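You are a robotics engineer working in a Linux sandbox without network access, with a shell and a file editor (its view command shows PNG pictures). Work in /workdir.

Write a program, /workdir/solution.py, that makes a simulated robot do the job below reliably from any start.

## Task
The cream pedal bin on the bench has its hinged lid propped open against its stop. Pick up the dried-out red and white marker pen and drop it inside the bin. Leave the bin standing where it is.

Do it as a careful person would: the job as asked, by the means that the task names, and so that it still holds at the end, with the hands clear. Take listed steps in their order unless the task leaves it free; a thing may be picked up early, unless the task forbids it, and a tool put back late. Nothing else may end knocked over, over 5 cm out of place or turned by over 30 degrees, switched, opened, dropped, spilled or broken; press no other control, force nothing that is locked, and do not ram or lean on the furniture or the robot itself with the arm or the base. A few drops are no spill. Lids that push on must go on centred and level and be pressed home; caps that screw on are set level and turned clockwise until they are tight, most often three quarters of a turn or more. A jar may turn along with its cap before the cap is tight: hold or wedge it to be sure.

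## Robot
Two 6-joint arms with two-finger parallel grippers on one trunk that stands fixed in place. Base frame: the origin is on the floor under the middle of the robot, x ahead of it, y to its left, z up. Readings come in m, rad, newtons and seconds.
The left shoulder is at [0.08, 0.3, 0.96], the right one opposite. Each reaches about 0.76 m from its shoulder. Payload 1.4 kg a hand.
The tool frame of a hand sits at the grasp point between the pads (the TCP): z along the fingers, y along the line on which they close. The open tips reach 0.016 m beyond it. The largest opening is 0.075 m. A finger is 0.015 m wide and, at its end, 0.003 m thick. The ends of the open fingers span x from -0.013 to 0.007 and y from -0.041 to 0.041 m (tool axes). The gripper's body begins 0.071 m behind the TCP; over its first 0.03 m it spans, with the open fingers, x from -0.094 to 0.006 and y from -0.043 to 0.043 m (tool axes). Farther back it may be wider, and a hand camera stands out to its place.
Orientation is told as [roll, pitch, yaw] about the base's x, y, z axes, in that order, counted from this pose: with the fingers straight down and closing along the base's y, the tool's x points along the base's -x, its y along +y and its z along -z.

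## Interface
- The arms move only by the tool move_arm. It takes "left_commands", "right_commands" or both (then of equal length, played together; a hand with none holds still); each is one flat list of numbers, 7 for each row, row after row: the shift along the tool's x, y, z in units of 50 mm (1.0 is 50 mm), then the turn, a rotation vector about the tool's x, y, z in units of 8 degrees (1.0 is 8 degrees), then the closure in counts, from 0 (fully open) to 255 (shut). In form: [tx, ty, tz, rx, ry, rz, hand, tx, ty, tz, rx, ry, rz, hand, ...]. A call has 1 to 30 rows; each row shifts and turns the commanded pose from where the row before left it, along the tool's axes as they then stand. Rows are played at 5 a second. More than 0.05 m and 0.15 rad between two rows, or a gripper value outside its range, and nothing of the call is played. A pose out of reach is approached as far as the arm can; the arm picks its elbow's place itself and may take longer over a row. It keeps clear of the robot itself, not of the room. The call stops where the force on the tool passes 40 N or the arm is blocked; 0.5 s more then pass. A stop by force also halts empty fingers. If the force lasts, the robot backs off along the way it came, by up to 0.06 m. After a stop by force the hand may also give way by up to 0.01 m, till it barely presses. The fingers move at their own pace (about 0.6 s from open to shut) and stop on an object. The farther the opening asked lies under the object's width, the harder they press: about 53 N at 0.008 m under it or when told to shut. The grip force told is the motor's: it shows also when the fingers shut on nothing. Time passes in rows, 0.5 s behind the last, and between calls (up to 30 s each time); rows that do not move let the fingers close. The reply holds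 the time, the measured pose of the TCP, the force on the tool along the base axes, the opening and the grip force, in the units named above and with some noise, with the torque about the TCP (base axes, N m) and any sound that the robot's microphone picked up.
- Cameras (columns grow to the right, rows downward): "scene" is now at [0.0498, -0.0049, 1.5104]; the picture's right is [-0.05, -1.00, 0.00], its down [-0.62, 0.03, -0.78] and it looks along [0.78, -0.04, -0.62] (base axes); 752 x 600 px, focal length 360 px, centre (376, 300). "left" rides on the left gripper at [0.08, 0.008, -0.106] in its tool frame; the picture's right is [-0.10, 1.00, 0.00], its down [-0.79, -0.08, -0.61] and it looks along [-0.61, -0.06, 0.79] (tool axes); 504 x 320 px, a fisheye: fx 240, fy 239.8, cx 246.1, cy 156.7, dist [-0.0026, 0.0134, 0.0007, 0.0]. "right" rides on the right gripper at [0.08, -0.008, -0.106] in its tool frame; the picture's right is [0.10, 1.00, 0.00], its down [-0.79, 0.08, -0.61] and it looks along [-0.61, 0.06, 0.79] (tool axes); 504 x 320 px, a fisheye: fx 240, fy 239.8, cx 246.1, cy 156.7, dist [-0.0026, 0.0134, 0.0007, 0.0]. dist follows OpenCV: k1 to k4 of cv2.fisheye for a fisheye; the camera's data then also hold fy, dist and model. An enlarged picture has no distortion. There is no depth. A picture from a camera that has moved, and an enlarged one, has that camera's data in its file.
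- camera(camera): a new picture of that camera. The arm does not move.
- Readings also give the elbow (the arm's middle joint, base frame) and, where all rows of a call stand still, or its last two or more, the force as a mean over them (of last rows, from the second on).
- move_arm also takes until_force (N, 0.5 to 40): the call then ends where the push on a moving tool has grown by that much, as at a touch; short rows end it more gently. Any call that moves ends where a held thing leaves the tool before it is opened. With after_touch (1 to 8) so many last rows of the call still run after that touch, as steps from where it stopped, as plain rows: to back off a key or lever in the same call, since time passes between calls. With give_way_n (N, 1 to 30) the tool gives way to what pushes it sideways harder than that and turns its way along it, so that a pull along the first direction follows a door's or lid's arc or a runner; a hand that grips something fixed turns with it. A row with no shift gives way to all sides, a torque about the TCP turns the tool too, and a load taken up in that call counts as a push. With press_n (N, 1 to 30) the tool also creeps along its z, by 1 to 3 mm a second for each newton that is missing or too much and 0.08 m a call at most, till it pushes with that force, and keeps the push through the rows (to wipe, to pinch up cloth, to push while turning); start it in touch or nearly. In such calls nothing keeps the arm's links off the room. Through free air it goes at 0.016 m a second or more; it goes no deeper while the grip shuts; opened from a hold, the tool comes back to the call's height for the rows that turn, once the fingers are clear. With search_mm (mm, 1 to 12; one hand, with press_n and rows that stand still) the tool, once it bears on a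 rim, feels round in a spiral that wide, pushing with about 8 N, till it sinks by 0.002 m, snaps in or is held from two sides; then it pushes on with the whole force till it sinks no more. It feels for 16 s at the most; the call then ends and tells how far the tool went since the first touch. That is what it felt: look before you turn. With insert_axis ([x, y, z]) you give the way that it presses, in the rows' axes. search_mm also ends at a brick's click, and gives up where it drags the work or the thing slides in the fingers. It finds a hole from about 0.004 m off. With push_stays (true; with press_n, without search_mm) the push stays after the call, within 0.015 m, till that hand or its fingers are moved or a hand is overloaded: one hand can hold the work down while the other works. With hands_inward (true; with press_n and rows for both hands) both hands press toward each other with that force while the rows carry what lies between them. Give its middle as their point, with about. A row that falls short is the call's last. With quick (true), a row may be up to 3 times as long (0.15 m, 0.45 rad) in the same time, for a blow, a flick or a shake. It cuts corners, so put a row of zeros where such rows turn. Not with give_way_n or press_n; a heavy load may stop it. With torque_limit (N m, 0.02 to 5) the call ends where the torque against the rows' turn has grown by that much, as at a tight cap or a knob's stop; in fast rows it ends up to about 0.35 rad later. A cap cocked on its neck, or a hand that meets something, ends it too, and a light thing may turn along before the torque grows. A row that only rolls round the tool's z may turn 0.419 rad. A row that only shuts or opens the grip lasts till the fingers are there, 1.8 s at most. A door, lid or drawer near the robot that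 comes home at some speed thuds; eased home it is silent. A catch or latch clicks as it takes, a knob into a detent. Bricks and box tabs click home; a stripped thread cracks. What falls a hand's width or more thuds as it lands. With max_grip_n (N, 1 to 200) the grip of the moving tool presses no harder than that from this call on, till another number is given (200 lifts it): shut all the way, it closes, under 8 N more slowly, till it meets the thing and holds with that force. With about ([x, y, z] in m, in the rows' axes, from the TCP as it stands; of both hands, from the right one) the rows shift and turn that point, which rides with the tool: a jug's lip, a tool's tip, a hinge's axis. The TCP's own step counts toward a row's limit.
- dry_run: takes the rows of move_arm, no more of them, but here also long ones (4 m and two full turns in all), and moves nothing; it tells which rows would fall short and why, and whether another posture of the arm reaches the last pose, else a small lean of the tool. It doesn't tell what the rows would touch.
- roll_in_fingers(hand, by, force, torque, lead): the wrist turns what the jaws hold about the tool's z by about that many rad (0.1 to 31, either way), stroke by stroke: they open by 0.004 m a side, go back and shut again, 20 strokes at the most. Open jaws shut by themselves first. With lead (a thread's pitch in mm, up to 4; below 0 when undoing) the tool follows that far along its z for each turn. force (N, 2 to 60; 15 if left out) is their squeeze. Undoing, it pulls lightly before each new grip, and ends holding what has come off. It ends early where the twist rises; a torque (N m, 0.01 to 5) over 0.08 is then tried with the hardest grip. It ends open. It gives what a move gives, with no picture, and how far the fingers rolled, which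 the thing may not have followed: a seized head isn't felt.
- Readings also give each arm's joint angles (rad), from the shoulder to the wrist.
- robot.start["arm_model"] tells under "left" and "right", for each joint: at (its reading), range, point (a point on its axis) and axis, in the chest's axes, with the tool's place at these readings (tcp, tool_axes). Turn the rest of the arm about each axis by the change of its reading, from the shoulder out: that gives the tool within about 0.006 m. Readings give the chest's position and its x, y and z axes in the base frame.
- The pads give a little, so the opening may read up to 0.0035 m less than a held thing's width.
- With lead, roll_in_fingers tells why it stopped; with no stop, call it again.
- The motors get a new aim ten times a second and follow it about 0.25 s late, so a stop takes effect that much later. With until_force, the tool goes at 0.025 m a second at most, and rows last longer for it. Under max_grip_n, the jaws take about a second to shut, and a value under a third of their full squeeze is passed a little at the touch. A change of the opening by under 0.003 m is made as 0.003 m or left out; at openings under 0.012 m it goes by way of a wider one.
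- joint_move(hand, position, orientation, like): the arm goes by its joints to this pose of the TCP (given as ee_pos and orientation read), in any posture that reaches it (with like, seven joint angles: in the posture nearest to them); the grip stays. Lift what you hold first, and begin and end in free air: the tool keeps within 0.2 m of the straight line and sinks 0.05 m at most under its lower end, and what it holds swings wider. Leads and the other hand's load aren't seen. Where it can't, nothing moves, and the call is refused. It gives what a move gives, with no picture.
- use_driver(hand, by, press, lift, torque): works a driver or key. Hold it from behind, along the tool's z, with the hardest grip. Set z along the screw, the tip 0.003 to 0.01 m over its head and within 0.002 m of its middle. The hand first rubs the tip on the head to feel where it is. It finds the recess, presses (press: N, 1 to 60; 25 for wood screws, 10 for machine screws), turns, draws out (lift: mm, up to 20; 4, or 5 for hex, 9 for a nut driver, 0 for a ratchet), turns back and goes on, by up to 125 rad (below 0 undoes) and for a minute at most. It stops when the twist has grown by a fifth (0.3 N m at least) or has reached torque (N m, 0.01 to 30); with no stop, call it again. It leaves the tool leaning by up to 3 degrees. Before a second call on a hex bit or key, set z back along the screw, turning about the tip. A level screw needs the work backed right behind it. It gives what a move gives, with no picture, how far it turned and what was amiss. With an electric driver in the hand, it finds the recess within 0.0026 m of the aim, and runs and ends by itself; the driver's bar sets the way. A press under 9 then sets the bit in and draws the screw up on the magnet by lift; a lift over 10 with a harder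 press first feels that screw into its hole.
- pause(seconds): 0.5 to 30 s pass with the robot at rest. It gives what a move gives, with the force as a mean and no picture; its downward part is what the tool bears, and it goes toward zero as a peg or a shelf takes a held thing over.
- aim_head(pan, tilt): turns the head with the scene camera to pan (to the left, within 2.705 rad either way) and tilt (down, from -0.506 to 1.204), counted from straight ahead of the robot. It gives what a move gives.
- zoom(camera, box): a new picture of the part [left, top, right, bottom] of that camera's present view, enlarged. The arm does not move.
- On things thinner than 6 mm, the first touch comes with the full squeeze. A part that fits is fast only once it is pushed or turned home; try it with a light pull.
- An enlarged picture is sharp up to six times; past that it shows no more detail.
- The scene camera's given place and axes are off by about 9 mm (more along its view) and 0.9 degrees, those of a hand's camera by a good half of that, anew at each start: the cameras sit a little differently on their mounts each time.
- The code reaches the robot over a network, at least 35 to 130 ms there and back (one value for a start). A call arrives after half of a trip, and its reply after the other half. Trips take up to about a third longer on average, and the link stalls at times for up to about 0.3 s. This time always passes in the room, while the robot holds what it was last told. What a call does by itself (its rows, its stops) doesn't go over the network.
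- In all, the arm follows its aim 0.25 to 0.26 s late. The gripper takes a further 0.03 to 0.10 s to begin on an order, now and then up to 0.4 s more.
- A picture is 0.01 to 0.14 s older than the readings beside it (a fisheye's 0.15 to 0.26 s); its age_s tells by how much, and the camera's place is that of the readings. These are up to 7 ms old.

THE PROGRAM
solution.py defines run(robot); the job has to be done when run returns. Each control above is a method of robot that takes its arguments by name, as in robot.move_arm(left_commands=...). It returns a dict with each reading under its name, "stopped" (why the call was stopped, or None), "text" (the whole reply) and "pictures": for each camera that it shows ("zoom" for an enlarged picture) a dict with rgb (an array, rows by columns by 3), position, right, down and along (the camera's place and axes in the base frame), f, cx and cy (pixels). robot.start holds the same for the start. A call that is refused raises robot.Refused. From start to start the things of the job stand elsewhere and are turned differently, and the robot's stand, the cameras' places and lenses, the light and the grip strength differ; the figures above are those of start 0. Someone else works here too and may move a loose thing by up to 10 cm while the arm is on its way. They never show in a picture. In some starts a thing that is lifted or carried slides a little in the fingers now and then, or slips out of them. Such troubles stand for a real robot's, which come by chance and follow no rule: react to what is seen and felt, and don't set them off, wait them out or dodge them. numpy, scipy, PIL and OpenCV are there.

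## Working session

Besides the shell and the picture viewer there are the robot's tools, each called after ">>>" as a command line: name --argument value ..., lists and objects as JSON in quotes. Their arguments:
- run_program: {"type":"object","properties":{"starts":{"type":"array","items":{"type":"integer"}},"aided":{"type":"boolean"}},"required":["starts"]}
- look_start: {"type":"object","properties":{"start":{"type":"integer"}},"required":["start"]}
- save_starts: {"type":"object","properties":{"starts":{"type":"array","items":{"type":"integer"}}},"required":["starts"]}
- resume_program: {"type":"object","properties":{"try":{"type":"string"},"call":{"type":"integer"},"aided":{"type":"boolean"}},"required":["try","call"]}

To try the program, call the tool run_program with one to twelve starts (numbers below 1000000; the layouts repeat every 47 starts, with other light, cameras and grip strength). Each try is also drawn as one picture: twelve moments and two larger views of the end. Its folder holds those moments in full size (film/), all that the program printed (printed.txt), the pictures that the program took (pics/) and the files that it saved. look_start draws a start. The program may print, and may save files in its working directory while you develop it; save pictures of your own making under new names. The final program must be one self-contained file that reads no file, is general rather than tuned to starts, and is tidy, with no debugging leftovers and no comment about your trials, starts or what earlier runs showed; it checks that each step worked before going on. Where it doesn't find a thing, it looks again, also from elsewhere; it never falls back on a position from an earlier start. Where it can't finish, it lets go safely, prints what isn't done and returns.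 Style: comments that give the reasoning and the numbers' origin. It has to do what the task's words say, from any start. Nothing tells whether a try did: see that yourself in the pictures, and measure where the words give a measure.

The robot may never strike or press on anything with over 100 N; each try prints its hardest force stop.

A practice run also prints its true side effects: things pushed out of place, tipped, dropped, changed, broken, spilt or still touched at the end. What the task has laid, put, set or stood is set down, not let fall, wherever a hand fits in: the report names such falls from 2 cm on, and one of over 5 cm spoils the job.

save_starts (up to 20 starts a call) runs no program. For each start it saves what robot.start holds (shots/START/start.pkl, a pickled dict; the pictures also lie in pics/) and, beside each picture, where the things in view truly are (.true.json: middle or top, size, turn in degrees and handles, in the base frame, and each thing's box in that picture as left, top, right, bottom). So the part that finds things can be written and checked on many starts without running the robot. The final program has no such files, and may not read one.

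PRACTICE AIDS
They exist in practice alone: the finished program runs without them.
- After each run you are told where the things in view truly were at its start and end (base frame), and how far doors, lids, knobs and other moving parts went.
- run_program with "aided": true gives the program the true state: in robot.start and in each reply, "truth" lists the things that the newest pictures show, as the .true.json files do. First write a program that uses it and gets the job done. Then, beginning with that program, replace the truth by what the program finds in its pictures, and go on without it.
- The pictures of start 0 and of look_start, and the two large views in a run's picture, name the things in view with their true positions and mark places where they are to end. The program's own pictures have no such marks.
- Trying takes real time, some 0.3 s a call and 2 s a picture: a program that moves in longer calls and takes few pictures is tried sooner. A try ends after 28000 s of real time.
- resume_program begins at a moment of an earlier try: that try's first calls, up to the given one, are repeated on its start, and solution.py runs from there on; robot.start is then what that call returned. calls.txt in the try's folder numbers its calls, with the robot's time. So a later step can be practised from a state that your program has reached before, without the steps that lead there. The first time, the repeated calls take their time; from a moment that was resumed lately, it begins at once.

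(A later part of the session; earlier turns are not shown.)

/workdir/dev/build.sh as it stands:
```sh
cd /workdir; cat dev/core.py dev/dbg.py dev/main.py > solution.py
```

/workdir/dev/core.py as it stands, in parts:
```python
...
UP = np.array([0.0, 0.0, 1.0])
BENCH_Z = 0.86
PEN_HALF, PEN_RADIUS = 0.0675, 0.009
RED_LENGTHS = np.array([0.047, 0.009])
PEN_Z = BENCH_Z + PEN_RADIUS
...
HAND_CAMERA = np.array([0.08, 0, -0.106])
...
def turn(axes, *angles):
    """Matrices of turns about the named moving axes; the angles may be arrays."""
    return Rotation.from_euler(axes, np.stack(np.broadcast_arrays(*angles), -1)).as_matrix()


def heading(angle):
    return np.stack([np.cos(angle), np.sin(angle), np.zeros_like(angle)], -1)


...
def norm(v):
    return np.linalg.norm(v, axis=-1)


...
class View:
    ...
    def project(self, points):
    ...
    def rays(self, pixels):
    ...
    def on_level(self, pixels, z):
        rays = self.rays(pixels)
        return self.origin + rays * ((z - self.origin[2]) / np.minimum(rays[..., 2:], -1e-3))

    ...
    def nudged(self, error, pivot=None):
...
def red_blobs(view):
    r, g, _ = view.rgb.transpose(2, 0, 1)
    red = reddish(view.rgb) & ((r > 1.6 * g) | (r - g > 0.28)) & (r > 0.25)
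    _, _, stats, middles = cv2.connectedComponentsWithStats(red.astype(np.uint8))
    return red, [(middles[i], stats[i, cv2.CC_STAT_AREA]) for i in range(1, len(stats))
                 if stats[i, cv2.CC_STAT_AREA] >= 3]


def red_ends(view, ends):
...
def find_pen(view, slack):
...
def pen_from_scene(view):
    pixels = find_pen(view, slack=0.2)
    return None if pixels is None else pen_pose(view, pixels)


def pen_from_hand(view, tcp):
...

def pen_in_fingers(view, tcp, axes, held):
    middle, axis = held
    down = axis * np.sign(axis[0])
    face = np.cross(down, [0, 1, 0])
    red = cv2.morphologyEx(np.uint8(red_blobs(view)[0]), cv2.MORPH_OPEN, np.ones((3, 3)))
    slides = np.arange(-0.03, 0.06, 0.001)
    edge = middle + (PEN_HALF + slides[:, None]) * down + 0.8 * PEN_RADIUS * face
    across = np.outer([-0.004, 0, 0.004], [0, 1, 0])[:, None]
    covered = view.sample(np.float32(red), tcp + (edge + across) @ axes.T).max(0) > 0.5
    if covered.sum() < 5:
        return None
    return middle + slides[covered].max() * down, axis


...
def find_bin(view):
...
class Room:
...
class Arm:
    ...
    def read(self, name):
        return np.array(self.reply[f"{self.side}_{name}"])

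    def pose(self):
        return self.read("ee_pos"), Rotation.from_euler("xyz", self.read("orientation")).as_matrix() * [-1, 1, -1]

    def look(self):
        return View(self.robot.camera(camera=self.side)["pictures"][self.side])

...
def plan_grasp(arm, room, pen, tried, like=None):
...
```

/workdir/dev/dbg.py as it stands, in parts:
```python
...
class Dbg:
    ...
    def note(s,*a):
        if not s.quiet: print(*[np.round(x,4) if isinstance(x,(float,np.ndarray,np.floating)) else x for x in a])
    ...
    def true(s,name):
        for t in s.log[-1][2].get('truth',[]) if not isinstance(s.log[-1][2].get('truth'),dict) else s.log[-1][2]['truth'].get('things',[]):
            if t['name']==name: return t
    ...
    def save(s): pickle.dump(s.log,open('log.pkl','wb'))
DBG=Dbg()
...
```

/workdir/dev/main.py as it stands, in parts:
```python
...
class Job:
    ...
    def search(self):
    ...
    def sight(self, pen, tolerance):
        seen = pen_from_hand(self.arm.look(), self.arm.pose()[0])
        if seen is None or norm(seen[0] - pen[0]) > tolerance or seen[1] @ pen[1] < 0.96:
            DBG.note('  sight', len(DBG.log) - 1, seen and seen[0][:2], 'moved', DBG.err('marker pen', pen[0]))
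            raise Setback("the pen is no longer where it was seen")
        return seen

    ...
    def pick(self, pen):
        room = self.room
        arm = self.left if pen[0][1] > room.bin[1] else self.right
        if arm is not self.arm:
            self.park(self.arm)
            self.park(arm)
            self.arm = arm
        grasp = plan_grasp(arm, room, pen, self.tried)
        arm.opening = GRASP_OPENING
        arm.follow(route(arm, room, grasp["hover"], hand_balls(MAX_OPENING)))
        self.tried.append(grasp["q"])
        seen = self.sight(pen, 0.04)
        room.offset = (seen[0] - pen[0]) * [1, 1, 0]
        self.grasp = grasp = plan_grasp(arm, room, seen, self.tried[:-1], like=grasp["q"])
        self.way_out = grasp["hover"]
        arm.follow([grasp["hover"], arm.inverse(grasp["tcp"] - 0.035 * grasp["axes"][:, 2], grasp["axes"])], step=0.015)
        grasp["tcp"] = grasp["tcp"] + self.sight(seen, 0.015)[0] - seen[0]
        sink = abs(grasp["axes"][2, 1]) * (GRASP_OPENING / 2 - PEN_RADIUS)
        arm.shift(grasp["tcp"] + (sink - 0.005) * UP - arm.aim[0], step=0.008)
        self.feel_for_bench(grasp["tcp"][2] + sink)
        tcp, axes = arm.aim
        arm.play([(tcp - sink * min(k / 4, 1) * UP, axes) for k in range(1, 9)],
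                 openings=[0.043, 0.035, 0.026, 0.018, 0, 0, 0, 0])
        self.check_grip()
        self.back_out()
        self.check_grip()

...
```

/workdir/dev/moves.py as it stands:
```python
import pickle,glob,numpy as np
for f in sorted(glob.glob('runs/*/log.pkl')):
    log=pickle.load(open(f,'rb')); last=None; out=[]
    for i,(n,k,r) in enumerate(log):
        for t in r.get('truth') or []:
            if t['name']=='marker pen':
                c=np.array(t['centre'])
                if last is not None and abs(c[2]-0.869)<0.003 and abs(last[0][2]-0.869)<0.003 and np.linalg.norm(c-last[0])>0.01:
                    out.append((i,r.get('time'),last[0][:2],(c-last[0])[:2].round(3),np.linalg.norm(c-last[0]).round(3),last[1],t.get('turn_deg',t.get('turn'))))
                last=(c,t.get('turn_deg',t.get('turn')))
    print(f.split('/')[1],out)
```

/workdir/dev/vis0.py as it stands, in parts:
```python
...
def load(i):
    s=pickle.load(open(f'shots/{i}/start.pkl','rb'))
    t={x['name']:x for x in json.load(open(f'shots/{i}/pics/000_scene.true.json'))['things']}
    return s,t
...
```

```bash
cd /workdir && sed -i "s/    log=pickle.load(open(f,'rb')); last=None; out=\[\]/    log=pickle.load(open(f,'rb')); last=None; out=[]\n    if len(log[0])!=3: continue/; s/t.get('turn_deg',t.get('turn'))/t['yaw']/g" dev/moves.py && python dev/moves.py | grep -v '\[\]'; python dev/moves.py | wc -l
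```

```text
007_start4 [(6, 13.0, array([0.45 , 0.083]), array([ 0.1  , -0.014]), np.float64(0.101), 66.0, 58.0)]
008_start0 [(6, 13.7, array([0.634, 0.236]), array([-0.062, -0.076]), np.float64(0.098), 144.0, 145.0)]
008_start31 [(6, 14.0, array([0.644, 0.1  ]), array([ 0.105, -0.073]), np.float64(0.128), 70.0, 50.0)]
008_start4 [(6, 13.0, array([0.45 , 0.083]), array([0.041, 0.089]), np.float64(0.098), 66.0, 66.0)]
010_start1 [(6, 12.2, array([0.463, 0.3  ]), array([ 0.012, -0.058]), np.float64(0.059), 99.0, 99.0)]
010_start189 [(6, 12.0, array([0.463, 0.3  ]), array([0.054, 0.006]), np.float64(0.054), 99.0, 97.0)]
010_start48 [(6, 12.1, array([0.463, 0.3  ]), array([0.087, 0.018]), np.float64(0.089), 99.0, 88.0)]
015_start10 [(6, 11.8, array([0.459, 0.223]), array([0.041, 0.033]), np.float64(0.053), -27.0, -28.0)]
015_start35 [(10, 18.3, array([0.623, 0.164]), array([0.015, 0.001]), np.float64(0.015), -75.0, -75.0)]
016_start18 [(12, 20.6, array([0.575, 0.15 ]), array([ 0.002, -0.011]), np.float64(0.011), -176.0, -177.0)]
016_start5 [(6, 12.9, array([0.631, 0.147]), array([ 0.01 , -0.071]), np.float64(0.072), -45.0, -53.0)]
017_start31 [(6, 13.3, array([0.644, 0.1  ]), array([-0.066, -0.049]), np.float64(0.082), 70.0, 75.0)]
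017_start8 [(6, 12.9, array([0.593, 0.162]), array([-0.031, -0.04 ]), np.float64(0.051), -74.0, -83.0)]
018_start11 [(6, 14.8, array([0.616, 0.165]), array([0.04 , 0.078]), np.float64(0.088), -127.0, -128.0)]
018_start17 [(11, 20.9, array([0.541, 0.198]), array([-0.01 , -0.006]), np.float64(0.012), -72.0, -72.0)]
45
```

```bash
cd /workdir && cat > dev/mc.py <<'E'
# Monte-Carlo: grasp plans for pens moved by 5..11 cm
import pickle,json,sys,time
exec(open('dev/core.py').read()+open('dev/dbg.py').read())
DBG.quiet=True
rng=np.random.default_rng(1); N=int(sys.argv[1]); rows=[]
def boxdist(P,t):
    d=(P-t['centre'])[:,:2]@turn('ZY',np.radians(t['yaw']),0)[:2,:2]
    return norm(np.maximum(np.abs(d)-np.array(t['size'][:2])/2,0)).min()
for i in range(36):
    s=pickle.load(open(f'shots/{i}/start.pkl','rb')); t={x['name']:x for x in json.load(open(f'shots/{i}/pics/000_scene.true.json'))['things']}
    v=View(s['pictures']['scene']); b,e=find_bin(v); v=v.nudged(e); pen=pen_from_scene(v); room=Room(v,b,pen)
    class R: start=s
    arm=Arm(R,'left'); m=t['marker pen']; off=pen[0]-m['centre']; off[2]=0
    edge=t['cash drawer']['centre'][0]-0.125
    n=0
    while n<N:
        mv=rng.uniform(0.05,0.105)*heading(rng.uniform(0,7)); yaw=np.radians(m['yaw']+rng.normal()*7)
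        c=m['centre']+mv; P=c+np.outer(np.linspace(-PEN_HALF,PEN_HALF,9),heading(yaw))
        if norm((P-t['pedal bin']['centre'])[:,:2]).min()<0.137 or c[0]<edge+0.03: continue
        if min(boxdist(P,x) for k,x in t.items() if k.endswith(('box','stamp')))<0.012: continue
        n+=1
        try:
            g=plan_grasp(arm,room,(c+off,heading(yaw)),[]); cam=g['tcp']+g['axes']@HAND_CAMERA
            rows.append((i,*c[:2],np.degrees(yaw),norm((c-arm.base)[:2]),1,*g['how'],g['gap'],g['cost'],cam[2]-BENCH_Z))
        except Setback as w:
            rows.append((i,*c[:2],np.degrees(yaw),norm((c-arm.base)[:2]),-1 if 'reach' in str(w) else 0,*[np.nan]*7))
A=np.array(rows); np.save('dev/mc.npy',A)
print('n',len(A),'out of reach',np.mean(A[:,5]==-1),'no room',np.mean(A[:,5]==0))
G=A[A[:,5]==1]
for k,name in zip(range(6,13),'along pitch lean skew gap cost camz'.split()): print(name,np.percentile(G[:,k],[0,2,5,10,25,50,75,90,95,98,100]).round(3))
print(A[A[:,5]<1][:,:6].round(3))
E
time python dev/mc.py 12
```

```text
Traceback (most recent call last):
  File "/workdir/dev/mc.py", line 14, in <module>
    edge=t['cash drawer']['centre'][0]-0.125
         ~^^^^^^^^^^^^^^^
KeyError: 'cash drawer'

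real	0m4.214s
user	0m4.115s
sys	0m0.213s
```

```bash
cd /workdir && python - <<'E'
import pickle,json
exec(open('dev/core.py').read()+open('dev/dbg.py').read())
for i in range(0,36,5):
    s=pickle.load(open(f'shots/{i}/start.pkl','rb')); t={x['name']:x for x in json.load(open(f'shots/{i}/pics/000_scene.true.json'))['things']}
    v=View(s['pictures']['scene']); b,e=find_bin(v); v=v.nudged(e); pen=pen_from_scene(v); room=Room(v,b,pen)
    print(i,room.edge.round(3),t.get('rubber stamp',{}).get('centre'),t.get('cash drawer',{}).get('handles'),t['marker pen']['centre'],t['pedal bin']['centre'])
E
sed -i "s/edge=t\['cash drawer'\]\['centre'\]\[0\]-0.125/edge=room.edge-off[0]/" dev/mc.py; time python dev/mc.py 12
```

```text
0 0.503 [0.631, 0.345, 0.899] [[0.488, 0.17, 0.77]] [0.634, 0.236, 0.869] [0.671, -0.075, 1.032]
5 0.532 [0.631, 0.295, 0.899] [[0.488, 0.12, 0.77]] [0.631, 0.147, 0.869] [0.671, -0.125, 1.032]
10 0.435 [0.531, 0.345, 0.899] [[0.388, 0.17, 0.77]] [0.459, 0.223, 0.869] [0.571, -0.075, 1.032]
15 0.416 [0.531, 0.345, 0.899] [[0.388, 0.17, 0.77]] [0.527, 0.135, 0.869] [0.571, -0.075, 1.032]
20 0.472 [0.581, 0.295, 0.899] [[0.438, 0.12, 0.77]] [0.602, 0.182, 0.869] [0.621, -0.125, 1.032]
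25 0.599 [0.631, 0.345, 0.899] [[0.488, 0.17, 0.77]] [0.591, 0.235, 0.869] [0.64, -0.012, 1.032]
30 0.58 [0.581, 0.395, 0.899] [[0.438, 0.22, 0.77]] [0.498, 0.21, 0.869] [0.621, -0.025, 1.032]
35 0.519 [0.631, 0.295, 0.899] [[0.488, 0.12, 0.77]] [0.623, 0.164, 0.869] [0.671, -0.125, 1.032]
Still running in the background as job /tmp/bash_jobs.1000/7a2712da5cef (pid 3294).
```

```bash
cd /workdir && kill -- -$(cat /tmp/bash_jobs.1000/7a2712da5cef/pid); cat > dev/scenes.py <<'E'
import pickle,glob,re,json
def scenes():
    out={}
    for f in sorted(glob.glob('runs/*/log.pkl')):
        if f.split('/')[1]<'009': continue
        log=pickle.load(open(f,'rb')); n=int(re.search(r'start(\d+)',f).group(1))
        if not log[0][2].get('truth') or log[0][2].get('time',1)>0: continue
        for name,k,r in log:
            if name=='camera' and k['camera']=='scene':
                t={x['name']:x for x in log[0][2]['truth']}; t.update({x['name']:x for x in r['truth']})
                out[n%47]=(log[0][2],r['pictures']['scene'],t); break
    return out
if __name__=='__main__':
    S=scenes(); pickle.dump(S,open('dev/scenes.pkl','wb')); print(sorted(S))
E
python dev/scenes.py
python - <<'E'
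s=open('/workdir/dev/mc.py').read()
s=s.replace("""for i in range(36):
    s=pickle.load(open(f'shots/{i}/start.pkl','rb')); t={x['name']:x for x in json.load(open(f'shots/{i}/pics/000_scene.true.json'))['things']}
    v=View(s['pictures']['scene']);""","""for i,(s,pic,t) in sorted(pickle.load(open('dev/scenes.pkl','rb')).items()):
    v=View(pic);""").replace("edge=room.edge-off[0]","edge=t['rubber stamp']['centre'][0]-0.112")
open('/workdir/dev/mc.py','w').write(s)
E
time timeout 500 python dev/mc.py 12
```

```text
[0, 1, 2, 3, 4, 5, 6, 7, 8, 9, 10, 11, 12, 13, 14, 15, 16, 17, 18, 19, 20, 21, 22, 25, 27, 31, 32, 35]Traceback (most recent call last):
  File "/workdir/dev/mc.py", line 12, in <module>
    arm=Arm(R,'left'); m=t['marker pen']; off=pen[0]-m['centre']; off[2]=0
                                              ~~~^^^
TypeError: 'NoneType' object is not subscriptable

real	0m55.589s
user	0m52.899s
sys	0m2.778s
```

```bash
cd /workdir && python - <<'E'
import pickle,json
exec(open('dev/core.py').read()+open('dev/dbg.py').read())
for i,(s,pic,t) in sorted(pickle.load(open('dev/scenes.pkl','rb')).items()):
    v=View(pic); b,e=find_bin(v); v=v.nudged(e); pen=pen_from_scene(v)
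    if pen is None: print(i,'none',t['marker pen']); cv2.imwrite('dev/o.png',pic['rgb'][:,:,::-1]); continue
    room=Room(v,b,pen); print(i,(room.edge-t['rubber stamp']['centre'][0]).round(3),round(DBG.cost,2),end='; ')
E
ls runs | grep -E "start(4|51|98)$"
```

```text
0 -0.128 0.17; 1 -0.107 0.2; 2 -0.115 0.14; 3 -0.127 0.18; 4 -0.12 0.19; 5 -0.099 0.1; 6 -0.115 0.15; 7 -0.11 0.13; 8 -0.131 0.18; 9 -0.126 0.14; 10 -0.106 0.13; 11 -0.113 0.14; 12 -0.119 0.07; 13 -0.099 0.35; 14 none {'name': 'marker pen', 'centre': [0.573, 0.069, 0.869], 'size': [0.135, 0.02, 0.018], 'yaw': -160.0, 'tilt': 0, 'foot_top_z': [0.86, 0.878]}
15 -0.115 0.08; 16 -0.122 0.11; 17 -0.102 0.11; 18 -0.119 0.24; 19 -0.123 0.2; 20 -0.109 0.17; 21 -0.118 0.21; 22 -0.142 0.1; 25 -0.117 0.29; 27 -0.124 0.24; 31 -0.122 0.18; 32 -0.115 0.15; 35 -0.112 0.16; 005_start4
006_start4
007_start4
008_start4
009_start4
```

View /workdir/dev/o.png

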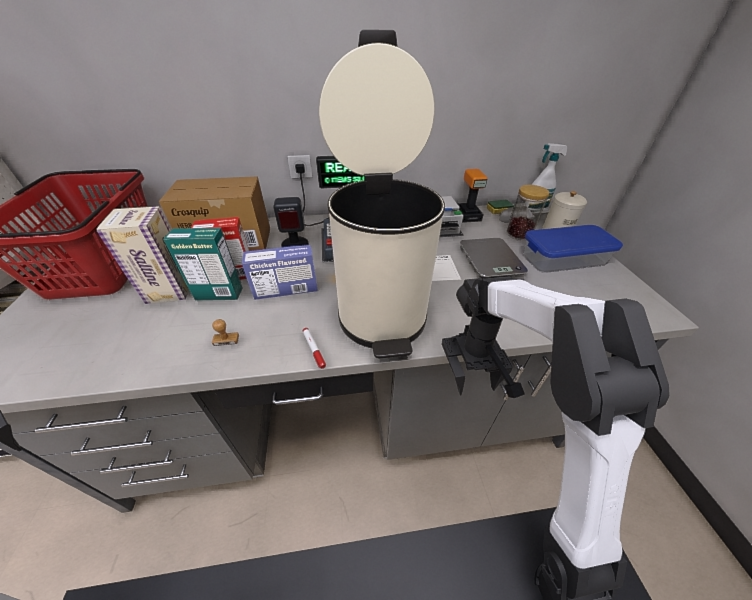

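```bash
cd /workdir && sed -i 's/pen=pen_from_scene(v); room=Room(v,b,pen)/pen=pen_from_scene(v)\n    if pen is None: continue\n    room=Room(v,b,pen)/' dev/mc.py && time timeout 560 python dev/mc.py 16
```

```text
n 432 out of reach 0.0 no room 0.0023148148148148147
along [-0.045 -0.045 -0.045 -0.03  -0.03  -0.03  -0.03  -0.015  0.     0.     0.   ]
pitch [-25. -15. -10. -10.   5.  15.  30.  40.  40.  40.  40.]
lean [-36. -33. -24. -18.  -9.   0.   6.  18.  21.  27.  36.]
skew [-20. -14. -10. -10.   0.   0.   0.  10.  10.  10.  20.]
gap [0.    0.013 0.018 0.025 0.032 0.038 0.044 0.056 0.064 0.067 0.077]
cost [ 0.009  0.042  0.124  0.238  0.489  1.418  3.345  6.395  7.965 10.767 21.44 ]
camz [0.046 0.049 0.05  0.05  0.072 0.1   0.116 0.13  0.136 0.141 0.147]
[[  13.       0.651    0.066 -164.891    0.636    0.   ]]
real	2m19.777s
user	2m13.127s
sys	0m6.619s
```

```bash
cd /workdir && cat > dev/t8.py <<'E'
import pickle,glob,json,sys
exec(open('dev/core.py').read()+open('dev/dbg.py').read())
rows=[]
for f in sorted(glob.glob('runs/*/log.pkl')):
    if f.split('/')[1]<'009': continue
    last=None; out=[]
    for i,(n,k,r) in enumerate(pickle.load(open(f,'rb'))):
        if 'left_ee_pos' in r: last=r
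        if n=='camera' and k['camera']=='left' and last['left_grip_width']>0.04 and last['left_ee_pos'][2]<1.05:
            t=[x for x in r.get('truth',[]) if x['name']=='marker pen']
            if not t: continue
            v=View(r['pictures']['left']); tcp=np.array(last['left_ee_pos']); p=pen_from_hand(v,tcp)
            ax=heading(np.radians(t[0]['yaw'])); c=np.array(t[0]['centre'])
            ref=p or (c,ax)
            ends=ref[0]+np.outer([0.044,-0.063],ref[1]); _,reach,areas=red_ends(v,ends)
            blobs=[(px,a) for px,a in red_blobs(v)[1] if a>areas[0]/3]
            if not blobs: print(f,i,'no blob'); continue
            px,a=min(blobs,key=lambda b:norm(b[0]-v.project(ends[0])))
            s=ends[0]-v.origin; away=s@ref[1]/norm(s)
            lvl=v.on_level(px,PEN_Z)
            if away<-0.6: print(f.split('/')[1],i,'two' if p else '---','away %.2f'%away,'slope %.2f'%(s[2]/norm(s)),'d %.3f'%norm(s),'area ratio %.2f'%(a/areas[0]),'level-true %.0f'%((lvl-reach[0]*ax-c)@ax*1e3),'two-true',p and round((p[0]-c)@ax*1e3),'size-true %.0f'%((v.origin+v.rays(px)*norm(s)*np.sqrt(areas[0]/a)-reach[0]*ax-c)@ax*1e3))
            if p: rows.append((away,a/areas[0]))
R=np.array(rows)
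for lo in np.arange(-1,1,0.2):
    m=(R[:,0]>=lo)&(R[:,0]<lo+0.2)
    if m.any(): print(round(lo,1),m.sum(),R[m,1].mean().round(2),R[m,1].std().round(2))
E
python dev/t8.py
```

```text
009_start0 7 two away -0.67 slope -0.74 d 0.145 area ratio 0.89 level-true 8 two-true 9 size-true 2
009_start0 9 two away -0.75 slope -0.66 d 0.110 area ratio 0.86 level-true 11 two-true 12 size-true 5
010_start1 14 two away -0.61 slope -0.79 d 0.159 area ratio 0.92 level-true 3 two-true 5 size-true 0
010_start1 16 two away -0.69 slope -0.72 d 0.123 area ratio 0.86 level-true 9 two-true 10 size-true 2
016_start18 7 two away -0.62 slope -0.78 d 0.168 area ratio 0.99 level-true 5 two-true 2 size-true 3
017_start6 7 two away -0.70 slope -0.72 d 0.164 area ratio 0.96 level-true 6 two-true 10 size-true 5
018_start11 12 --- away -0.88 slope -0.46 d 0.214 area ratio 0.84 level-true -40 two-true None size-true -25
018_start11 16 --- away -0.89 slope -0.45 d 0.216 area ratio 0.85 level-true -41 two-true None size-true -22
018_start11 20 two away -0.83 slope -0.45 d 0.228 area ratio 1.01 level-true -32 two-true -14 size-true -17
018_start11 22 --- away -0.92 slope -0.38 d 0.165 area ratio 0.68 level-true -58 two-true None size-true -40
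018_start11 27 --- away -0.82 slope -0.48 d 0.207 area ratio 0.91 level-true -26 two-true None size-true -8
018_start11 31 --- away -0.88 slope -0.47 d 0.212 area ratio 0.90 level-true -34 two-true None size-true -15
018_start11 35 --- away -0.91 slope -0.42 d 0.217 area ratio 0.83 level-true -57 two-true None size-true -25
018_start11 39 --- away -0.84 slope -0.54 d 0.213 area ratio 0.81 level-true -141 two-true None size-true -42
018_start13 5 two away -0.61 slope -0.77 d 0.184 area ratio 1.01 level-true -1 two-true 4 size-true 2
018_start13 7 two away -0.68 slope -0.71 d 0.167 area ratio 0.98 level-true 0 two-true 5 size-true 1
018_start14 8 two away -0.60 slope -0.77 d 0.169 area ratio 1.11 level-true -5 two-true -1 size-true 2
-1.0 1 1.01 0.0
-0.8 9 0.95 0.08
-0.6 15 0.97 0.07
-0.4 13 0.97 0.06
-0.2 8 0.96 0.09
-0.0 2 0.98 0.13
0.2 1 0.91 0.0
0.4 3 1.0 0.04
0.6 20 0.95 0.07
0.8 26 0.83 0.08
```

```bash
cd /workdir && cat > dev/t9.py <<'E'
import pickle,sys
exec(open('dev/core.py').read()+open('dev/dbg.py').read())
log=pickle.load(open('runs/018_start11/log.pkl','rb')); ims=[]
for i in (12,16,20,22,27,31,35,39):
    p=log[i][2]['pictures']['left']; v=View(p); red,_=red_blobs(v)
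    t=[x for x in log[i][2]['truth'] if x['name']=='marker pen'][0]; ax=heading(np.radians(t['yaw']))
    im=cv2.resize(p['rgb'][:,:,::-1],None,fx=4,fy=4,interpolation=cv2.INTER_NEAREST)
    cs,_=cv2.findContours(cv2.resize(np.uint8(red),None,fx=4,fy=4,interpolation=cv2.INTER_NEAREST),cv2.RETR_LIST,cv2.CHAIN_APPROX_NONE)
    cv2.drawContours(im,cs,-1,(0,255,0),1)
    for q in v.project(t['centre']+np.outer([0.0675,0.0205,-0.0675],ax)): cv2.circle(im,tuple((q*4+2).astype(int)),3,(255,0,0),-1)
    ims.append(im[280:720,740:1140])
cv2.imwrite('dev/o.png',np.vstack([np.hstack(ims[:4]),np.hstack(ims[4:])]))
E
python dev/t9.py
```

```text
(no output)
```

View /workdir/dev/o.png

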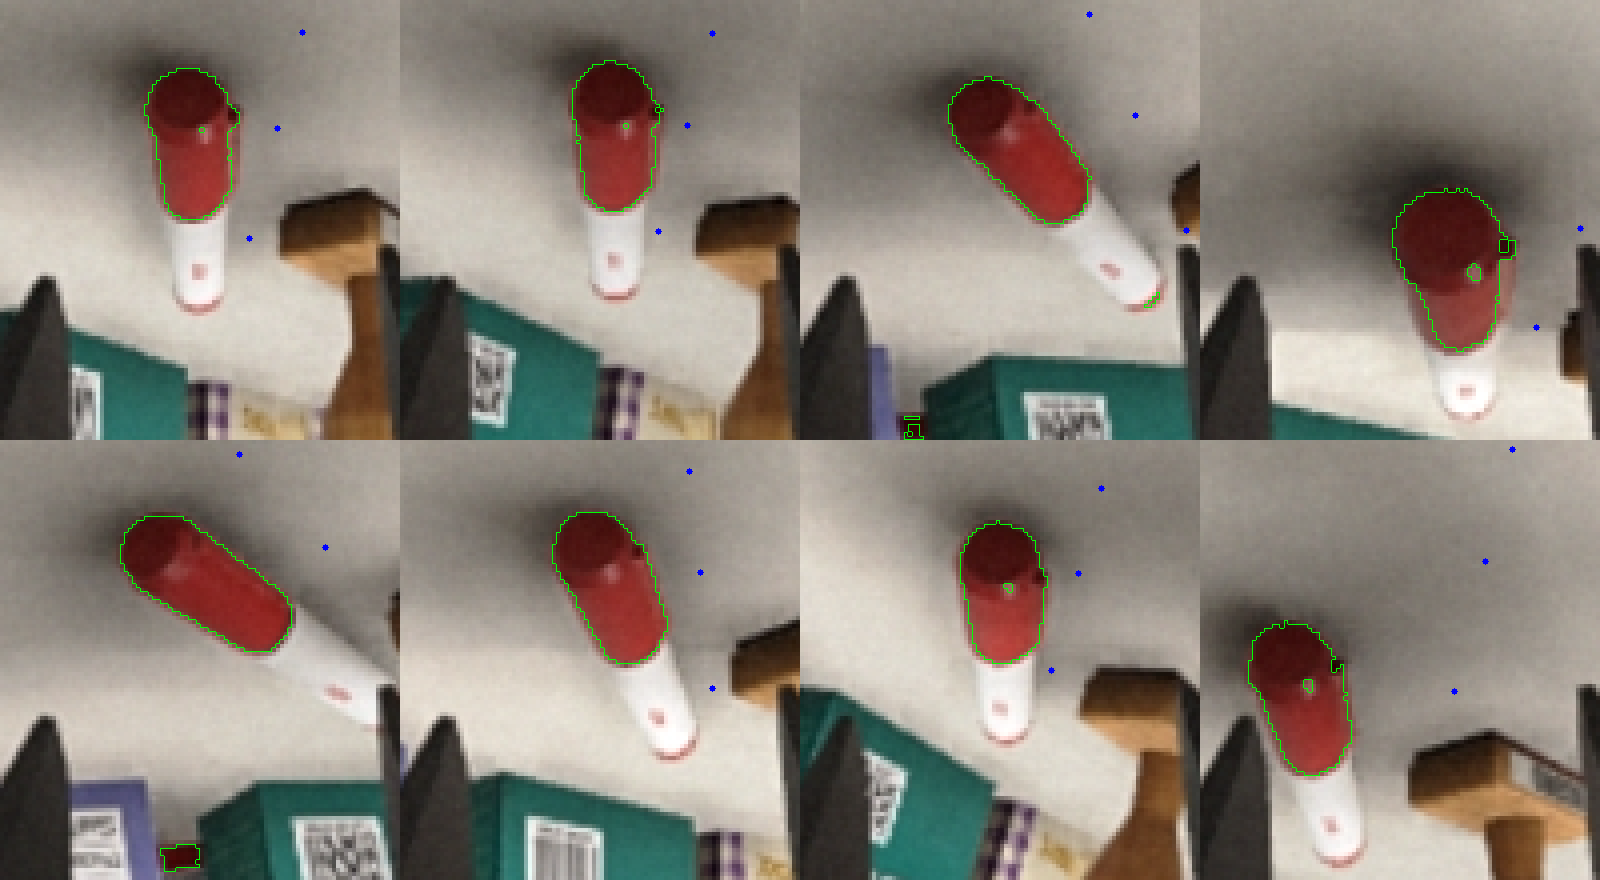

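```bash
cd /workdir && cat > dev/t9.py <<'E'
import pickle,sys
exec(open('dev/core.py').read()+open('dev/dbg.py').read())
log=pickle.load(open('runs/018_start11/log.pkl','rb')); ims=[]
for i in (5,7,12,16,20,22,27,31,35,39):
    p=log[i][2]['pictures']['left']; v=View(p); r=log[i-1][2]
    t=[x for x in log[i][2]['truth'] if x['name']=='marker pen'][0]; ax=heading(np.radians(t['yaw']))
    cap=t['centre']+0.044*ax
    px,a=min([b for b in red_blobs(v)[1] if b[1]>200],key=lambda b:norm(b[0]-v.project(cap)))
    d=norm(cap-v.origin); e=v.origin+v.rays(px)*d-cap
    print(i,np.array(r['left_joint angles']),r['left_ee_pos'],r['left_orientation'],'F',r['left_contact_force'],r['left_wrist_torque'],'seen-true',(e*1e3).round(0),'deg %.1f'%np.degrees(norm(e)/d),p['age_s'] if 'age_s' in p else '')
print(log[39][2]['text'][:600])
print(np.array(log[38][1]['left_commands']).reshape(-1,7).round(2)[-8:])
E
python dev/t9.py
```

```text
5 [ 0.382  0.96   0.     0.649  1.237  1.862 -1.833] [0.6112, 0.1732, 0.9534] [0.223, 0.347, -2.133] F [-13.2, 5.0, -3.3] [0.05, -0.01, 0.08] seen-true [  4. -13.   5.] deg 3.6 0.24
7 [ 0.391  1.023  0.     0.665  1.168  1.873 -1.773] [0.6182, 0.1683, 0.9201] [0.236, 0.344, -2.079] F [0.9, -0.9, 2.0] [-0.01, 0.02, 0.03] seen-true [-3. -7.  0.] deg 2.7 0.218
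12 [0.377 0.979 0.    0.607 1.243 2.229 1.405] [0.5955, 0.16, 0.9399] [-0.267, -0.675, 1.229] F [-9.5, 5.3, -3.0] [-0.06, 0.0, -0.01] seen-true [19. -6. 14.] deg 6.6 0.231
16 [0.375 0.766 0.    1.019 0.935 2.215 1.405] [0.5894, 0.1612, 0.9404] [-0.401, -0.654, 1.308] F [-5.4, 3.2, -1.3] [-0.05, 0.02, -0.07] seen-true [16. -4. 15.] deg 5.8 0.224
20 [0.363 0.995 0.    0.572 1.185 2.159 0.953] [0.5968, 0.1628, 0.94] [-0.014, -0.693, 0.716] F [-9.2, 4.2, -2.2] [-0.02, -0.07, -0.05] seen-true [ 19. -12.  14.] deg 7.3 0.23
22 [0.316 1.145 0.    0.442 1.162 2.192 1.25 ] [0.6332, 0.1783, 0.9038] [-0.251, -0.682, 1.15] F [6.8, -2.0, 1.0] [0.08, 0.05, 0.08] seen-true [22. -9. 15.] deg 9.9 0.232
27 [0.339 0.799 0.    0.949 0.906 2.098 0.75 ] [0.59, 0.1742, 0.9392] [0.005, -0.701, 0.545] F [-6.0, 2.2, -0.6] [0.07, -0.05, -0.03] seen-true [ 15. -13.  14.] deg 6.7 0.239
31 [0.36  0.853 0.    0.848 1.038 2.171 1.176] [0.5919, 0.1642, 0.939] [-0.21, -0.682, 1.016] F [-5.5, 3.3, -0.9] [-0.06, 0.04, 0.0] seen-true [16. -8. 13.] deg 6.1 0.231
35 [0.37  0.583 0.    1.4   0.602 2.197 1.421] [0.5784, 0.1652, 0.9353] [-0.579, -0.607, 1.423] F [-3.9, 2.5, -0.4] [-0.01, 0.13, -0.03] seen-true [14. -3. 18.] deg 6.1 0.246
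39 [0.34  1.026 0.    0.473 1.318 2.143 1.379] [0.5994, 0.166, 0.9464] [-0.262, -0.6, 1.217] F [-11.3, 4.8, -2.5] [0.02, -0.07, -0.03] seen-true [40. -6. 44.] deg 16.0 0.235
taken
[[ 0.06 -0.53 -0.04  0.36 -0.03 -0.29 78.  ]
 [ 0.1  -0.52 -0.02  0.37 -0.02 -0.29 78.  ]
 [ 0.14 -0.5  -0.01  0.37 -0.   -0.28 78.  ]
 [ 0.17 -0.47  0.    0.37  0.02 -0.28 78.  ]
 [ 0.2  -0.44  0.02  0.37  0.03 -0.28 78.  ]
 [ 0.23 -0.41  0.02  0.37  0.05 -0.28 78.  ]
 [ 0.    0.    0.    0.    0.    0.   78.  ]
 [ 0.    0.    0.    0.    0.    0.   78.  ]]
```

```bash
cd /workdir && cat > dev/t9.py <<'E'
import pickle,sys
exec(open('dev/core.py').read()+open('dev/dbg.py').read())
log=pickle.load(open('runs/018_start11/log.pkl','rb')); ims=[]
class R: start=log[0][2]
arm=Arm(R,'left')
for i in (5,7,12,16,20,22,27,31,35,39):
    p=log[i][2]['pictures']['left']; v=View(p); arm.reply=log[i-1][2]; tcp,ax=arm.pose()
    print(i,[k for k in log[i][2] if k not in('pictures','truth')],(ax.T@(v.origin-tcp)).round(4),(ax.T@v.axes[:,2]).round(3), log[i-1][2]['time'],len(log[i-1][1]['left_commands'])//7, log[i-2][2].get('time'))
    t=[x for x in log[i][2]['truth'] if x['name']=='marker pen'][0]; print('   ',t)
cv2.imwrite('dev/o.png',np.hstack([cv2.resize(log[i][2]['pictures']['left']['rgb'][:,:,::-1],None,fx=1.5,fy=1.5) for i in (12,39)]))
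E
python dev/t9.py; cat runs/018_start11/calls.txt | tail -12
```

```text
5 ['stopped', 'text', 'taken'] [ 0.0783  0.0081 -0.1063] [-0.61  -0.058  0.791] 12.5 29 None
    {'name': 'marker pen', 'centre': [0.616, 0.165, 0.869], 'size': [0.135, 0.02, 0.018], 'yaw': -127.0, 'tilt': 0, 'foot_top_z': [0.86, 0.878]}
7 ['stopped', 'text', 'taken'] [ 0.0787  0.0083 -0.1063] [-0.61 -0.06  0.79] 14.8 6 None
    {'name': 'marker pen', 'centre': [0.656, 0.243, 0.869], 'size': [0.135, 0.02, 0.018], 'yaw': -128.0, 'tilt': 0, 'foot_top_z': [0.86, 0.878]}
12 ['stopped', 'text', 'taken'] [ 0.0803  0.0077 -0.1066] [-0.609 -0.06   0.791] 28.3 21 None
    {'name': 'marker pen', 'centre': [0.656, 0.243, 0.869], 'size': [0.135, 0.02, 0.018], 'yaw': -128.0, 'tilt': 0, 'foot_top_z': [0.86, 0.878]}
16 ['stopped', 'text', 'taken'] [ 0.0803  0.0077 -0.1067] [-0.609 -0.059  0.791] 38.8 20 None
    {'name': 'marker pen', 'centre': [0.656, 0.243, 0.869], 'size': [0.135, 0.02, 0.018], 'yaw': -128.0, 'tilt': 0, 'foot_top_z': [0.86, 0.878]}
20 ['stopped', 'text', 'taken'] [ 0.0799  0.0073 -0.1066] [-0.609 -0.06   0.791] 49.3 21 None
    {'name': 'marker pen', 'centre': [0.656, 0.243, 0.869], 'size': [0.135, 0.02, 0.018], 'yaw': -128.0, 'tilt': 0, 'foot_top_z': [0.86, 0.878]}
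22 ['stopped', 'text', 'taken'] [ 0.0805  0.0075 -0.1064] [-0.61  -0.058  0.79 ] 51.9 8 None
    {'name': 'marker pen', 'centre': [0.656, 0.243, 0.869], 'size': [0.135, 0.02, 0.018], 'yaw': -128.0, 'tilt': 0, 'foot_top_z': [0.86, 0.878]}
27 ['stopped', 'text', 'taken'] [ 0.0803  0.007  -0.1063] [-0.61  -0.059  0.79 ] 64.0 21 None
    {'name': 'marker pen', 'centre': [0.656, 0.243, 0.869], 'size': [0.135, 0.02, 0.018], 'yaw': -128.0, 'tilt': 0, 'foot_top_z': [0.86, 0.878]}
31 ['stopped', 'text', 'taken'] [ 0.0801  0.0075 -0.1063] [-0.609 -0.058  0.791] 74.5 21 None
    {'name': 'marker pen', 'centre': [0.656, 0.243, 0.869], 'size': [0.135, 0.02, 0.018], 'yaw': -128.0, 'tilt': 0, 'foot_top_z': [0.86, 0.878]}
35 ['stopped', 'text', 'taken'] [ 0.0803  0.0077 -0.1065] [-0.609 -0.06   0.791] 84.7 20 None
    {'name': 'marker pen', 'centre': [0.656, 0.243, 0.869], 'size': [0.135, 0.02, 0.018], 'yaw': -128.0, 'tilt': 0, 'foot_top_z': [0.86, 0.878]}
39 ['stopped', 'text', 'taken'] [ 0.08    0.0075 -0.1065] [-0.609 -0.059  0.791] 95.2 21 None
    {'name': 'marker pen', 'centre': [0.656, 0.243, 0.869], 'size': [0.135, 0.02, 0.018], 'yaw': -128.0, 'tilt': 0, 'foot_top_z': [0.86, 0.878]}
30 74.5 s move_arm
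31 74.6 s camera
32 79.3 s move_arm
33 79.4 s camera
34 84.7 s move_arm
35 84.8 s camera
36 89.6 s move_arm
37 89.7 s camera
38 95.2 s move_arm
39 95.3 s camera
40 100.3 s move_arm
41 100.4 s camera
```

View /workdir/runs/018_start11/film.png

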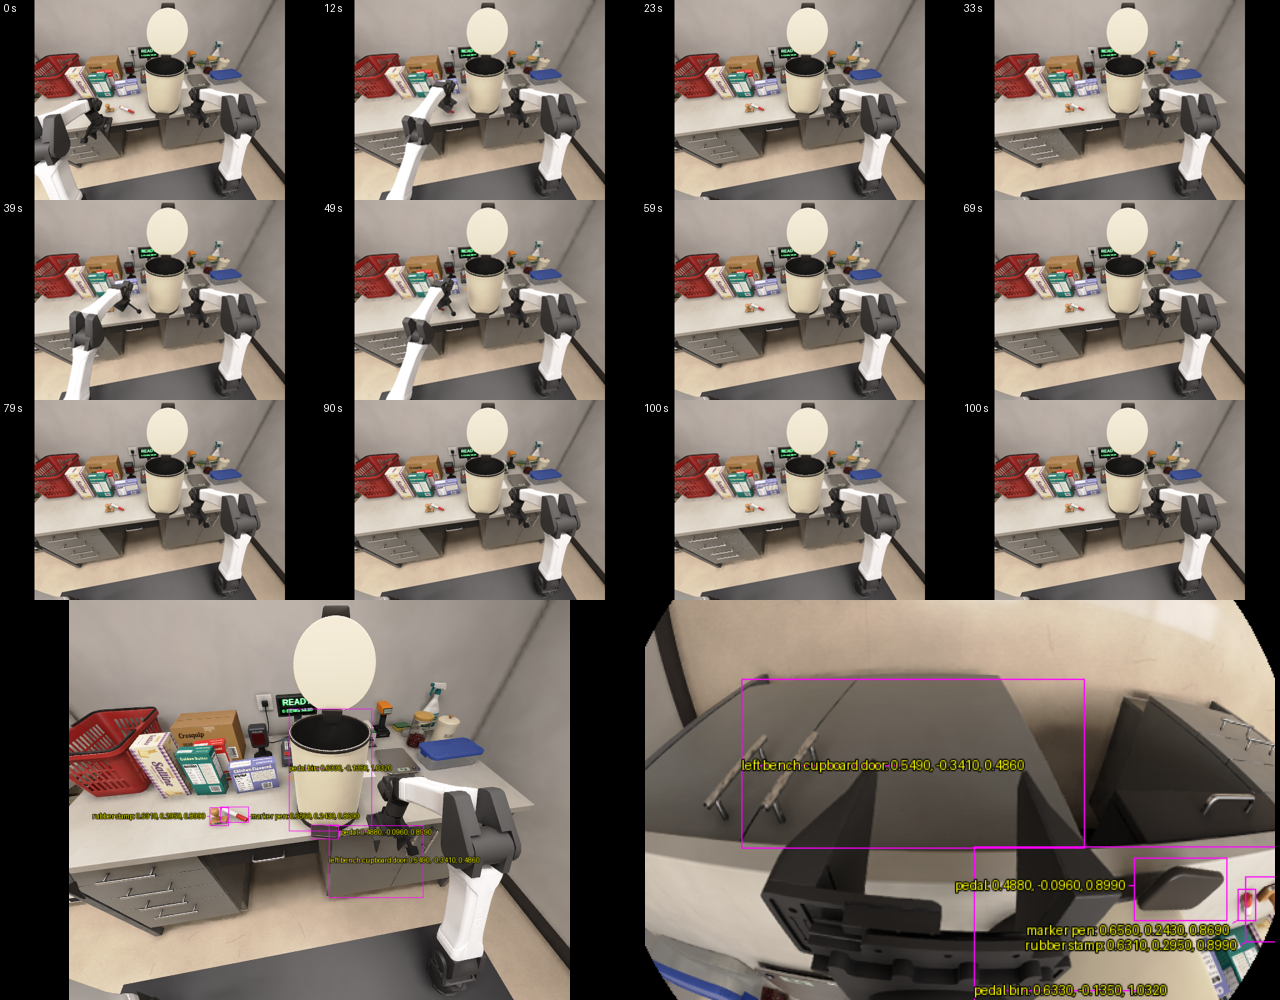

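```bash
cd /workdir && cat > dev/t10.py <<'E'
import pickle,glob,re
exec(open('dev/core.py').read()+open('dev/dbg.py').read())
rows=[]
for f in sorted(glob.glob('runs/*/log.pkl')):
    if f.split('/')[1]<'015': continue
    log=pickle.load(open(f,'rb')); txt=open(f.replace('log.pkl','printed.txt')).read()
    b=re.findall(r'bench (\d) (-?[\d.]+)',txt); g=re.findall(r'p/l/s \[(.*?)\]',txt)
    if len(b)!=1: continue
    for i,(n,k,r) in enumerate(log):
        if n=='move_arm' and 'left_commands' in k and k['left_commands'][-1]==255: break
    while log[i][0]!='camera': i-=1
    v=View(log[i][2]['pictures']['left']); tcp=np.array(log[i-1][2]['left_ee_pos']); px=find_pen(v,0.35)
    out=[]
    for sz in (0.006,0.012,0.05):
        def misfit(x):
            c=v.nudged(x,tcp); ends=c.on_level(px,PEN_Z)
            return np.r_[(norm(ends[0]-ends[1])-red_ends(c,ends)[1].sum())/0.002,x[0]/sz,x[1:]/0.05]
        out.append(-least_squares(misfit,np.zeros(3),x_scale=0.01).x[0]*1e3)
    print(f.split('/')[1],g[-1],b[0],np.round(out,1)); rows.append((float(b[0][1]),*out))
R=np.array(rows); print(R.mean(0),R.std(0),np.corrcoef(R.T)[0],(R[:,1:]-R[:,:1]).std(0))
E
python dev/t10.py
```

```text
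016_start18 15.  3.  0. ('2', '-4.5') [-1.7 -3.8 -6.3]
016_start25  5. 12.  0. ('1', '-4.2') [ -4.9  -8.8 -11.7]
016_start27  25. -15.   0. ('0', '-4.7') [ -4.4  -9.4 -15.3]
016_start32 25. -3.  0. ('1', '-1.4') [-0.6 -1.4 -2.2]
016_start5 35.  6.  0. ('0', '3.3') [ 3.3  7.5 11.9]
016_start7  0. -9.  0. ('0', '0.7') [2.4 3.6 4.3]
017_start2 5. 6. 0. ('1', '-0.0') [2.  3.9 5.4]
017_start25  5. 12.  0. ('2', '-4.4') [ -4.8  -8.6 -11.4]
017_start3  0. 12.  0. ('0', '6.0') [ -5.3 -10.2 -14.3]
017_start31 -20. -12.  10. ('0', '-0.1') [-6.  -8.2 -9.2]
017_start6 20.  0.  0. ('1', '0.2') [2.5 5.8 9.4]
017_start7  0. -9.  0. ('0', '0.9') [2.2 3.3 3.9]
017_start8 20.  6.  0. ('2', '-4.3') [ -3.7  -7.5 -11.5]
018_start12 5. 6. 0. ('1', '-2.8') [ -6.2 -10.5 -13.4]
018_start13  20. -12.   0. ('0', '2.7') [ 2.8  6.4 10.4]
018_start14  15. -12.   0. ('0', '4.2') [ 3.2  6.9 10.7]
018_start15 10. -6.  0. ('1', '-2.3') [ -6.1 -11.1 -15.1]
018_start16 10.  3.  0. ('0', '1.5') [1.4 2.6 3.5]
018_start17 15.  0.  0. ('1', '-1.4') [-3.  -5.9 -8.4]
018_start19 0. 0. 0. ('0', '0.1') [2.  3.8 5.1]
018_start20 -15.   9. -10. ('0', '3.3') [-0.7 -0.9 -1.1]
018_start21 5. 9. 0. ('1', '-0.9') [-3.1 -6.2 -9.2]
018_start22 30. -3.  0. ('0', '1.1') [1.3 2.9 4.6]
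018_start9  0. -9.  0. ('0', '0.7') [-2.2 -4.3 -6. ]
[-0.2625 -1.2395 -2.0972 -2.7362] [2.9016 3.347  6.2984 9.0404] [1.     0.5247 0.5591 0.581 ] [3.0709 5.2586 7.7244]
```

```bash
cd /workdir && cat > dev/t8.py <<'E'
import pickle,glob,json,sys
exec(open('dev/core.py').read()+open('dev/dbg.py').read())
def pen_from_cap(view, expected):
    middle, axis = expected
    reach = (PEN_HALF - PEN_RADIUS) * axis
    radii = ndimage.distance_transform_edt(ndimage.binary_fill_holes(red_blobs(view)[0]))
    rows, columns = np.nonzero((radii > 5) & (radii == ndimage.maximum_filter(radii, 21)))
    caps = view.origin + view.rays(np.c_[columns, rows]) * (PEN_RADIUS * view.focal[0] / (radii[rows, columns, None]+0))
    if not len(caps): return None
    k=norm(caps - reach - middle).argmin()
    return caps[k] - reach, radii[rows[k],columns[k]]
rows=[]
for f in sorted(glob.glob('runs/*/log.pkl')):
    if f.split('/')[1]<'009': continue
    last=None; out=[]
    for i,(n,k,r) in enumerate(pickle.load(open(f,'rb'))):
        if 'left_ee_pos' in r: last=r
        if n=='camera' and k['camera']=='left' and last['left_grip_width']>0.04 and last['left_ee_pos'][2]<1.05:
            t=[x for x in r.get('truth',[]) if x['name']=='marker pen']
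            if not t: continue
            v=View(r['pictures']['left']); tcp=np.array(last['left_ee_pos']); p=pen_from_hand(v,tcp)
            ax=heading(np.radians(t[0]['yaw'])); c=np.array(t[0]['centre'])
            s=c+0.044*ax-v.origin; away=s@ax/norm(s)
            if away>-0.45: continue
            q=pen_from_cap(v,(c,ax)); Z=np.array([ax,np.cross(UP,ax),UP])
            print(f.split('/')[1],i,'away %.2f'%away,'d %.3f'%norm(s),'two-true',p and (Z@(p[0]-c)*1e3).round(0),'cap-true',q and ((Z@(q[0]-c)*1e3).round(0),q[1].round(1)))
E
python dev/t8.py
```

```text
009_start0 5 away -0.61 d 0.188 two-true [ 8. -2.  0.] cap-true (array([ 2., -1., 15.]), np.float64(13.0))
009_start0 7 away -0.71 d 0.151 two-true [ 9. -2.  0.] cap-true (array([ 8., -3.,  2.]), np.float64(16.0))
009_start0 9 away -0.79 d 0.119 two-true [12. -4.  0.] cap-true (array([ 7., -5., -0.]), np.float64(21.0))
010_start1 7 away -0.55 d 0.179 two-true [5. 3. 0.] cap-true (array([ 4.,  3., -1.]), np.float64(12.6))
010_start1 12 away -0.57 d 0.201 two-true [2. 4. 0.] cap-true (array([4., 3., 8.]), np.float64(11.7))
010_start1 14 away -0.63 d 0.162 two-true [5. 2. 0.] cap-true (array([5., 2., 7.]), np.float64(15.0))
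010_start1 16 away -0.73 d 0.130 two-true [10.  1.  0.] cap-true (array([7., 0., 4.]), np.float64(19.2))
016_start18 5 away -0.54 d 0.198 two-true [3. 2. 0.] cap-true (array([ 9., -3., 13.]), np.float64(12.4))
016_start18 7 away -0.63 d 0.169 two-true [2. 0. 0.] cap-true (array([ 0., -4.,  7.]), np.float64(14.0))
016_start25 5 away -0.47 d 0.201 two-true [1. 8. 0.] cap-true (array([-1.,  6., -3.]), np.float64(11.0))
017_start2 7 away -0.52 d 0.162 two-true [10. -3.  0.] cap-true (array([ 5., -4., 16.]), np.float64(15.7))
017_start6 5 away -0.62 d 0.202 two-true [10.  5.  0.] cap-true (array([ 9.,  3., 12.]), np.float64(12.1))
017_start6 7 away -0.73 d 0.171 two-true [10.  3.  0.] cap-true (array([12.,  2., 12.]), np.float64(15.0))
018_start11 12 away -0.88 d 0.214 two-true None cap-true (array([-13.,  20.,  12.]), np.float64(10.4))
018_start11 16 away -0.89 d 0.216 two-true None cap-true (array([-10.,  16.,  13.]), np.float64(10.4))
018_start11 20 away -0.86 d 0.210 two-true [-14.  24.   0.] cap-true (array([-7., 25., 13.]), np.float64(10.6))
018_start11 22 away -0.92 d 0.165 two-true None cap-true (array([-16.,  24.,  14.]), np.float64(13.4))
018_start11 27 away -0.82 d 0.207 two-true None cap-true (array([-5., 24., 10.]), np.float64(10.6))
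018_start11 31 away -0.88 d 0.212 two-true None cap-true (array([-9., 17., 14.]), np.float64(10.6))
018_start11 35 away -0.91 d 0.217 two-true None cap-true (array([-15.,  14.,  17.]), np.float64(10.2))
018_start11 39 away -0.84 d 0.213 two-true None cap-true (array([-30.,  39.,  39.]), np.float64(10.2))
018_start13 5 away -0.63 d 0.186 two-true [4. 2. 0.] cap-true (array([ 8., -1., 18.]), np.float64(13.6))
018_start13 7 away -0.70 d 0.171 two-true [ 5. -1.  0.] cap-true (array([ 9., -3., 13.]), np.float64(14.9))
018_start14 6 away -0.54 d 0.203 two-true [-1. 10.  0.] cap-true (array([ 6.,  6., 23.]), np.float64(12.4))
018_start14 8 away -0.61 d 0.167 two-true [-1.  9.  0.] cap-true (array([ 8.,  7., 22.]), np.float64(15.8))
018_start21 7 away -0.48 d 0.169 two-true [ 1. -1.  0.] cap-true (array([3., 0., 2.]), np.float64(13.6))
```

```bash
cd /workdir && python - <<'E'
s=open('dev/core.py').read()
s=s.replace('''def pen_in_fingers(''','''def pen_from_cap(view, expected):
    middle, axis = expected
    reach = np.clip((view.origin - middle) @ axis, PEN_HALF - RED_LENGTHS[0] + PEN_RADIUS, PEN_HALF - PEN_RADIUS)
    radii = ndimage.distance_transform_edt(ndimage.binary_fill_holes(red_blobs(view)[0]))
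    rows, columns = np.nonzero((radii > 5) & (radii == ndimage.maximum_filter(radii, 21)))
    if not len(rows):
        return None
    ranges = PEN_RADIUS * view.focal[0] / radii[rows, columns]
    middles = view.origin + view.rays(np.c_[columns, rows]) * ranges[:, None] - reach * axis
    DBG.note('  by cap')
    return np.r_[middles[norm(middles - middle).argmin(), :2], PEN_Z], axis


def pen_in_fingers(''',1)
open('dev/core.py','w').write(s)
s=open('dev/main.py').read()
s=s.replace('''        seen = pen_from_hand(self.arm.look(), self.arm.pose()[0])
        if seen is None or''','''        view = self.arm.look()
        seen = pen_from_hand(view, self.arm.pose()[0]) or pen_from_cap(view, pen)
        if seen is None or''').replace("self.sight(seen, 0.015)","self.sight(seen, 0.02)")
open('dev/main.py','w').write(s)
E
sh dev/build.sh
```

```text
(no output)
```

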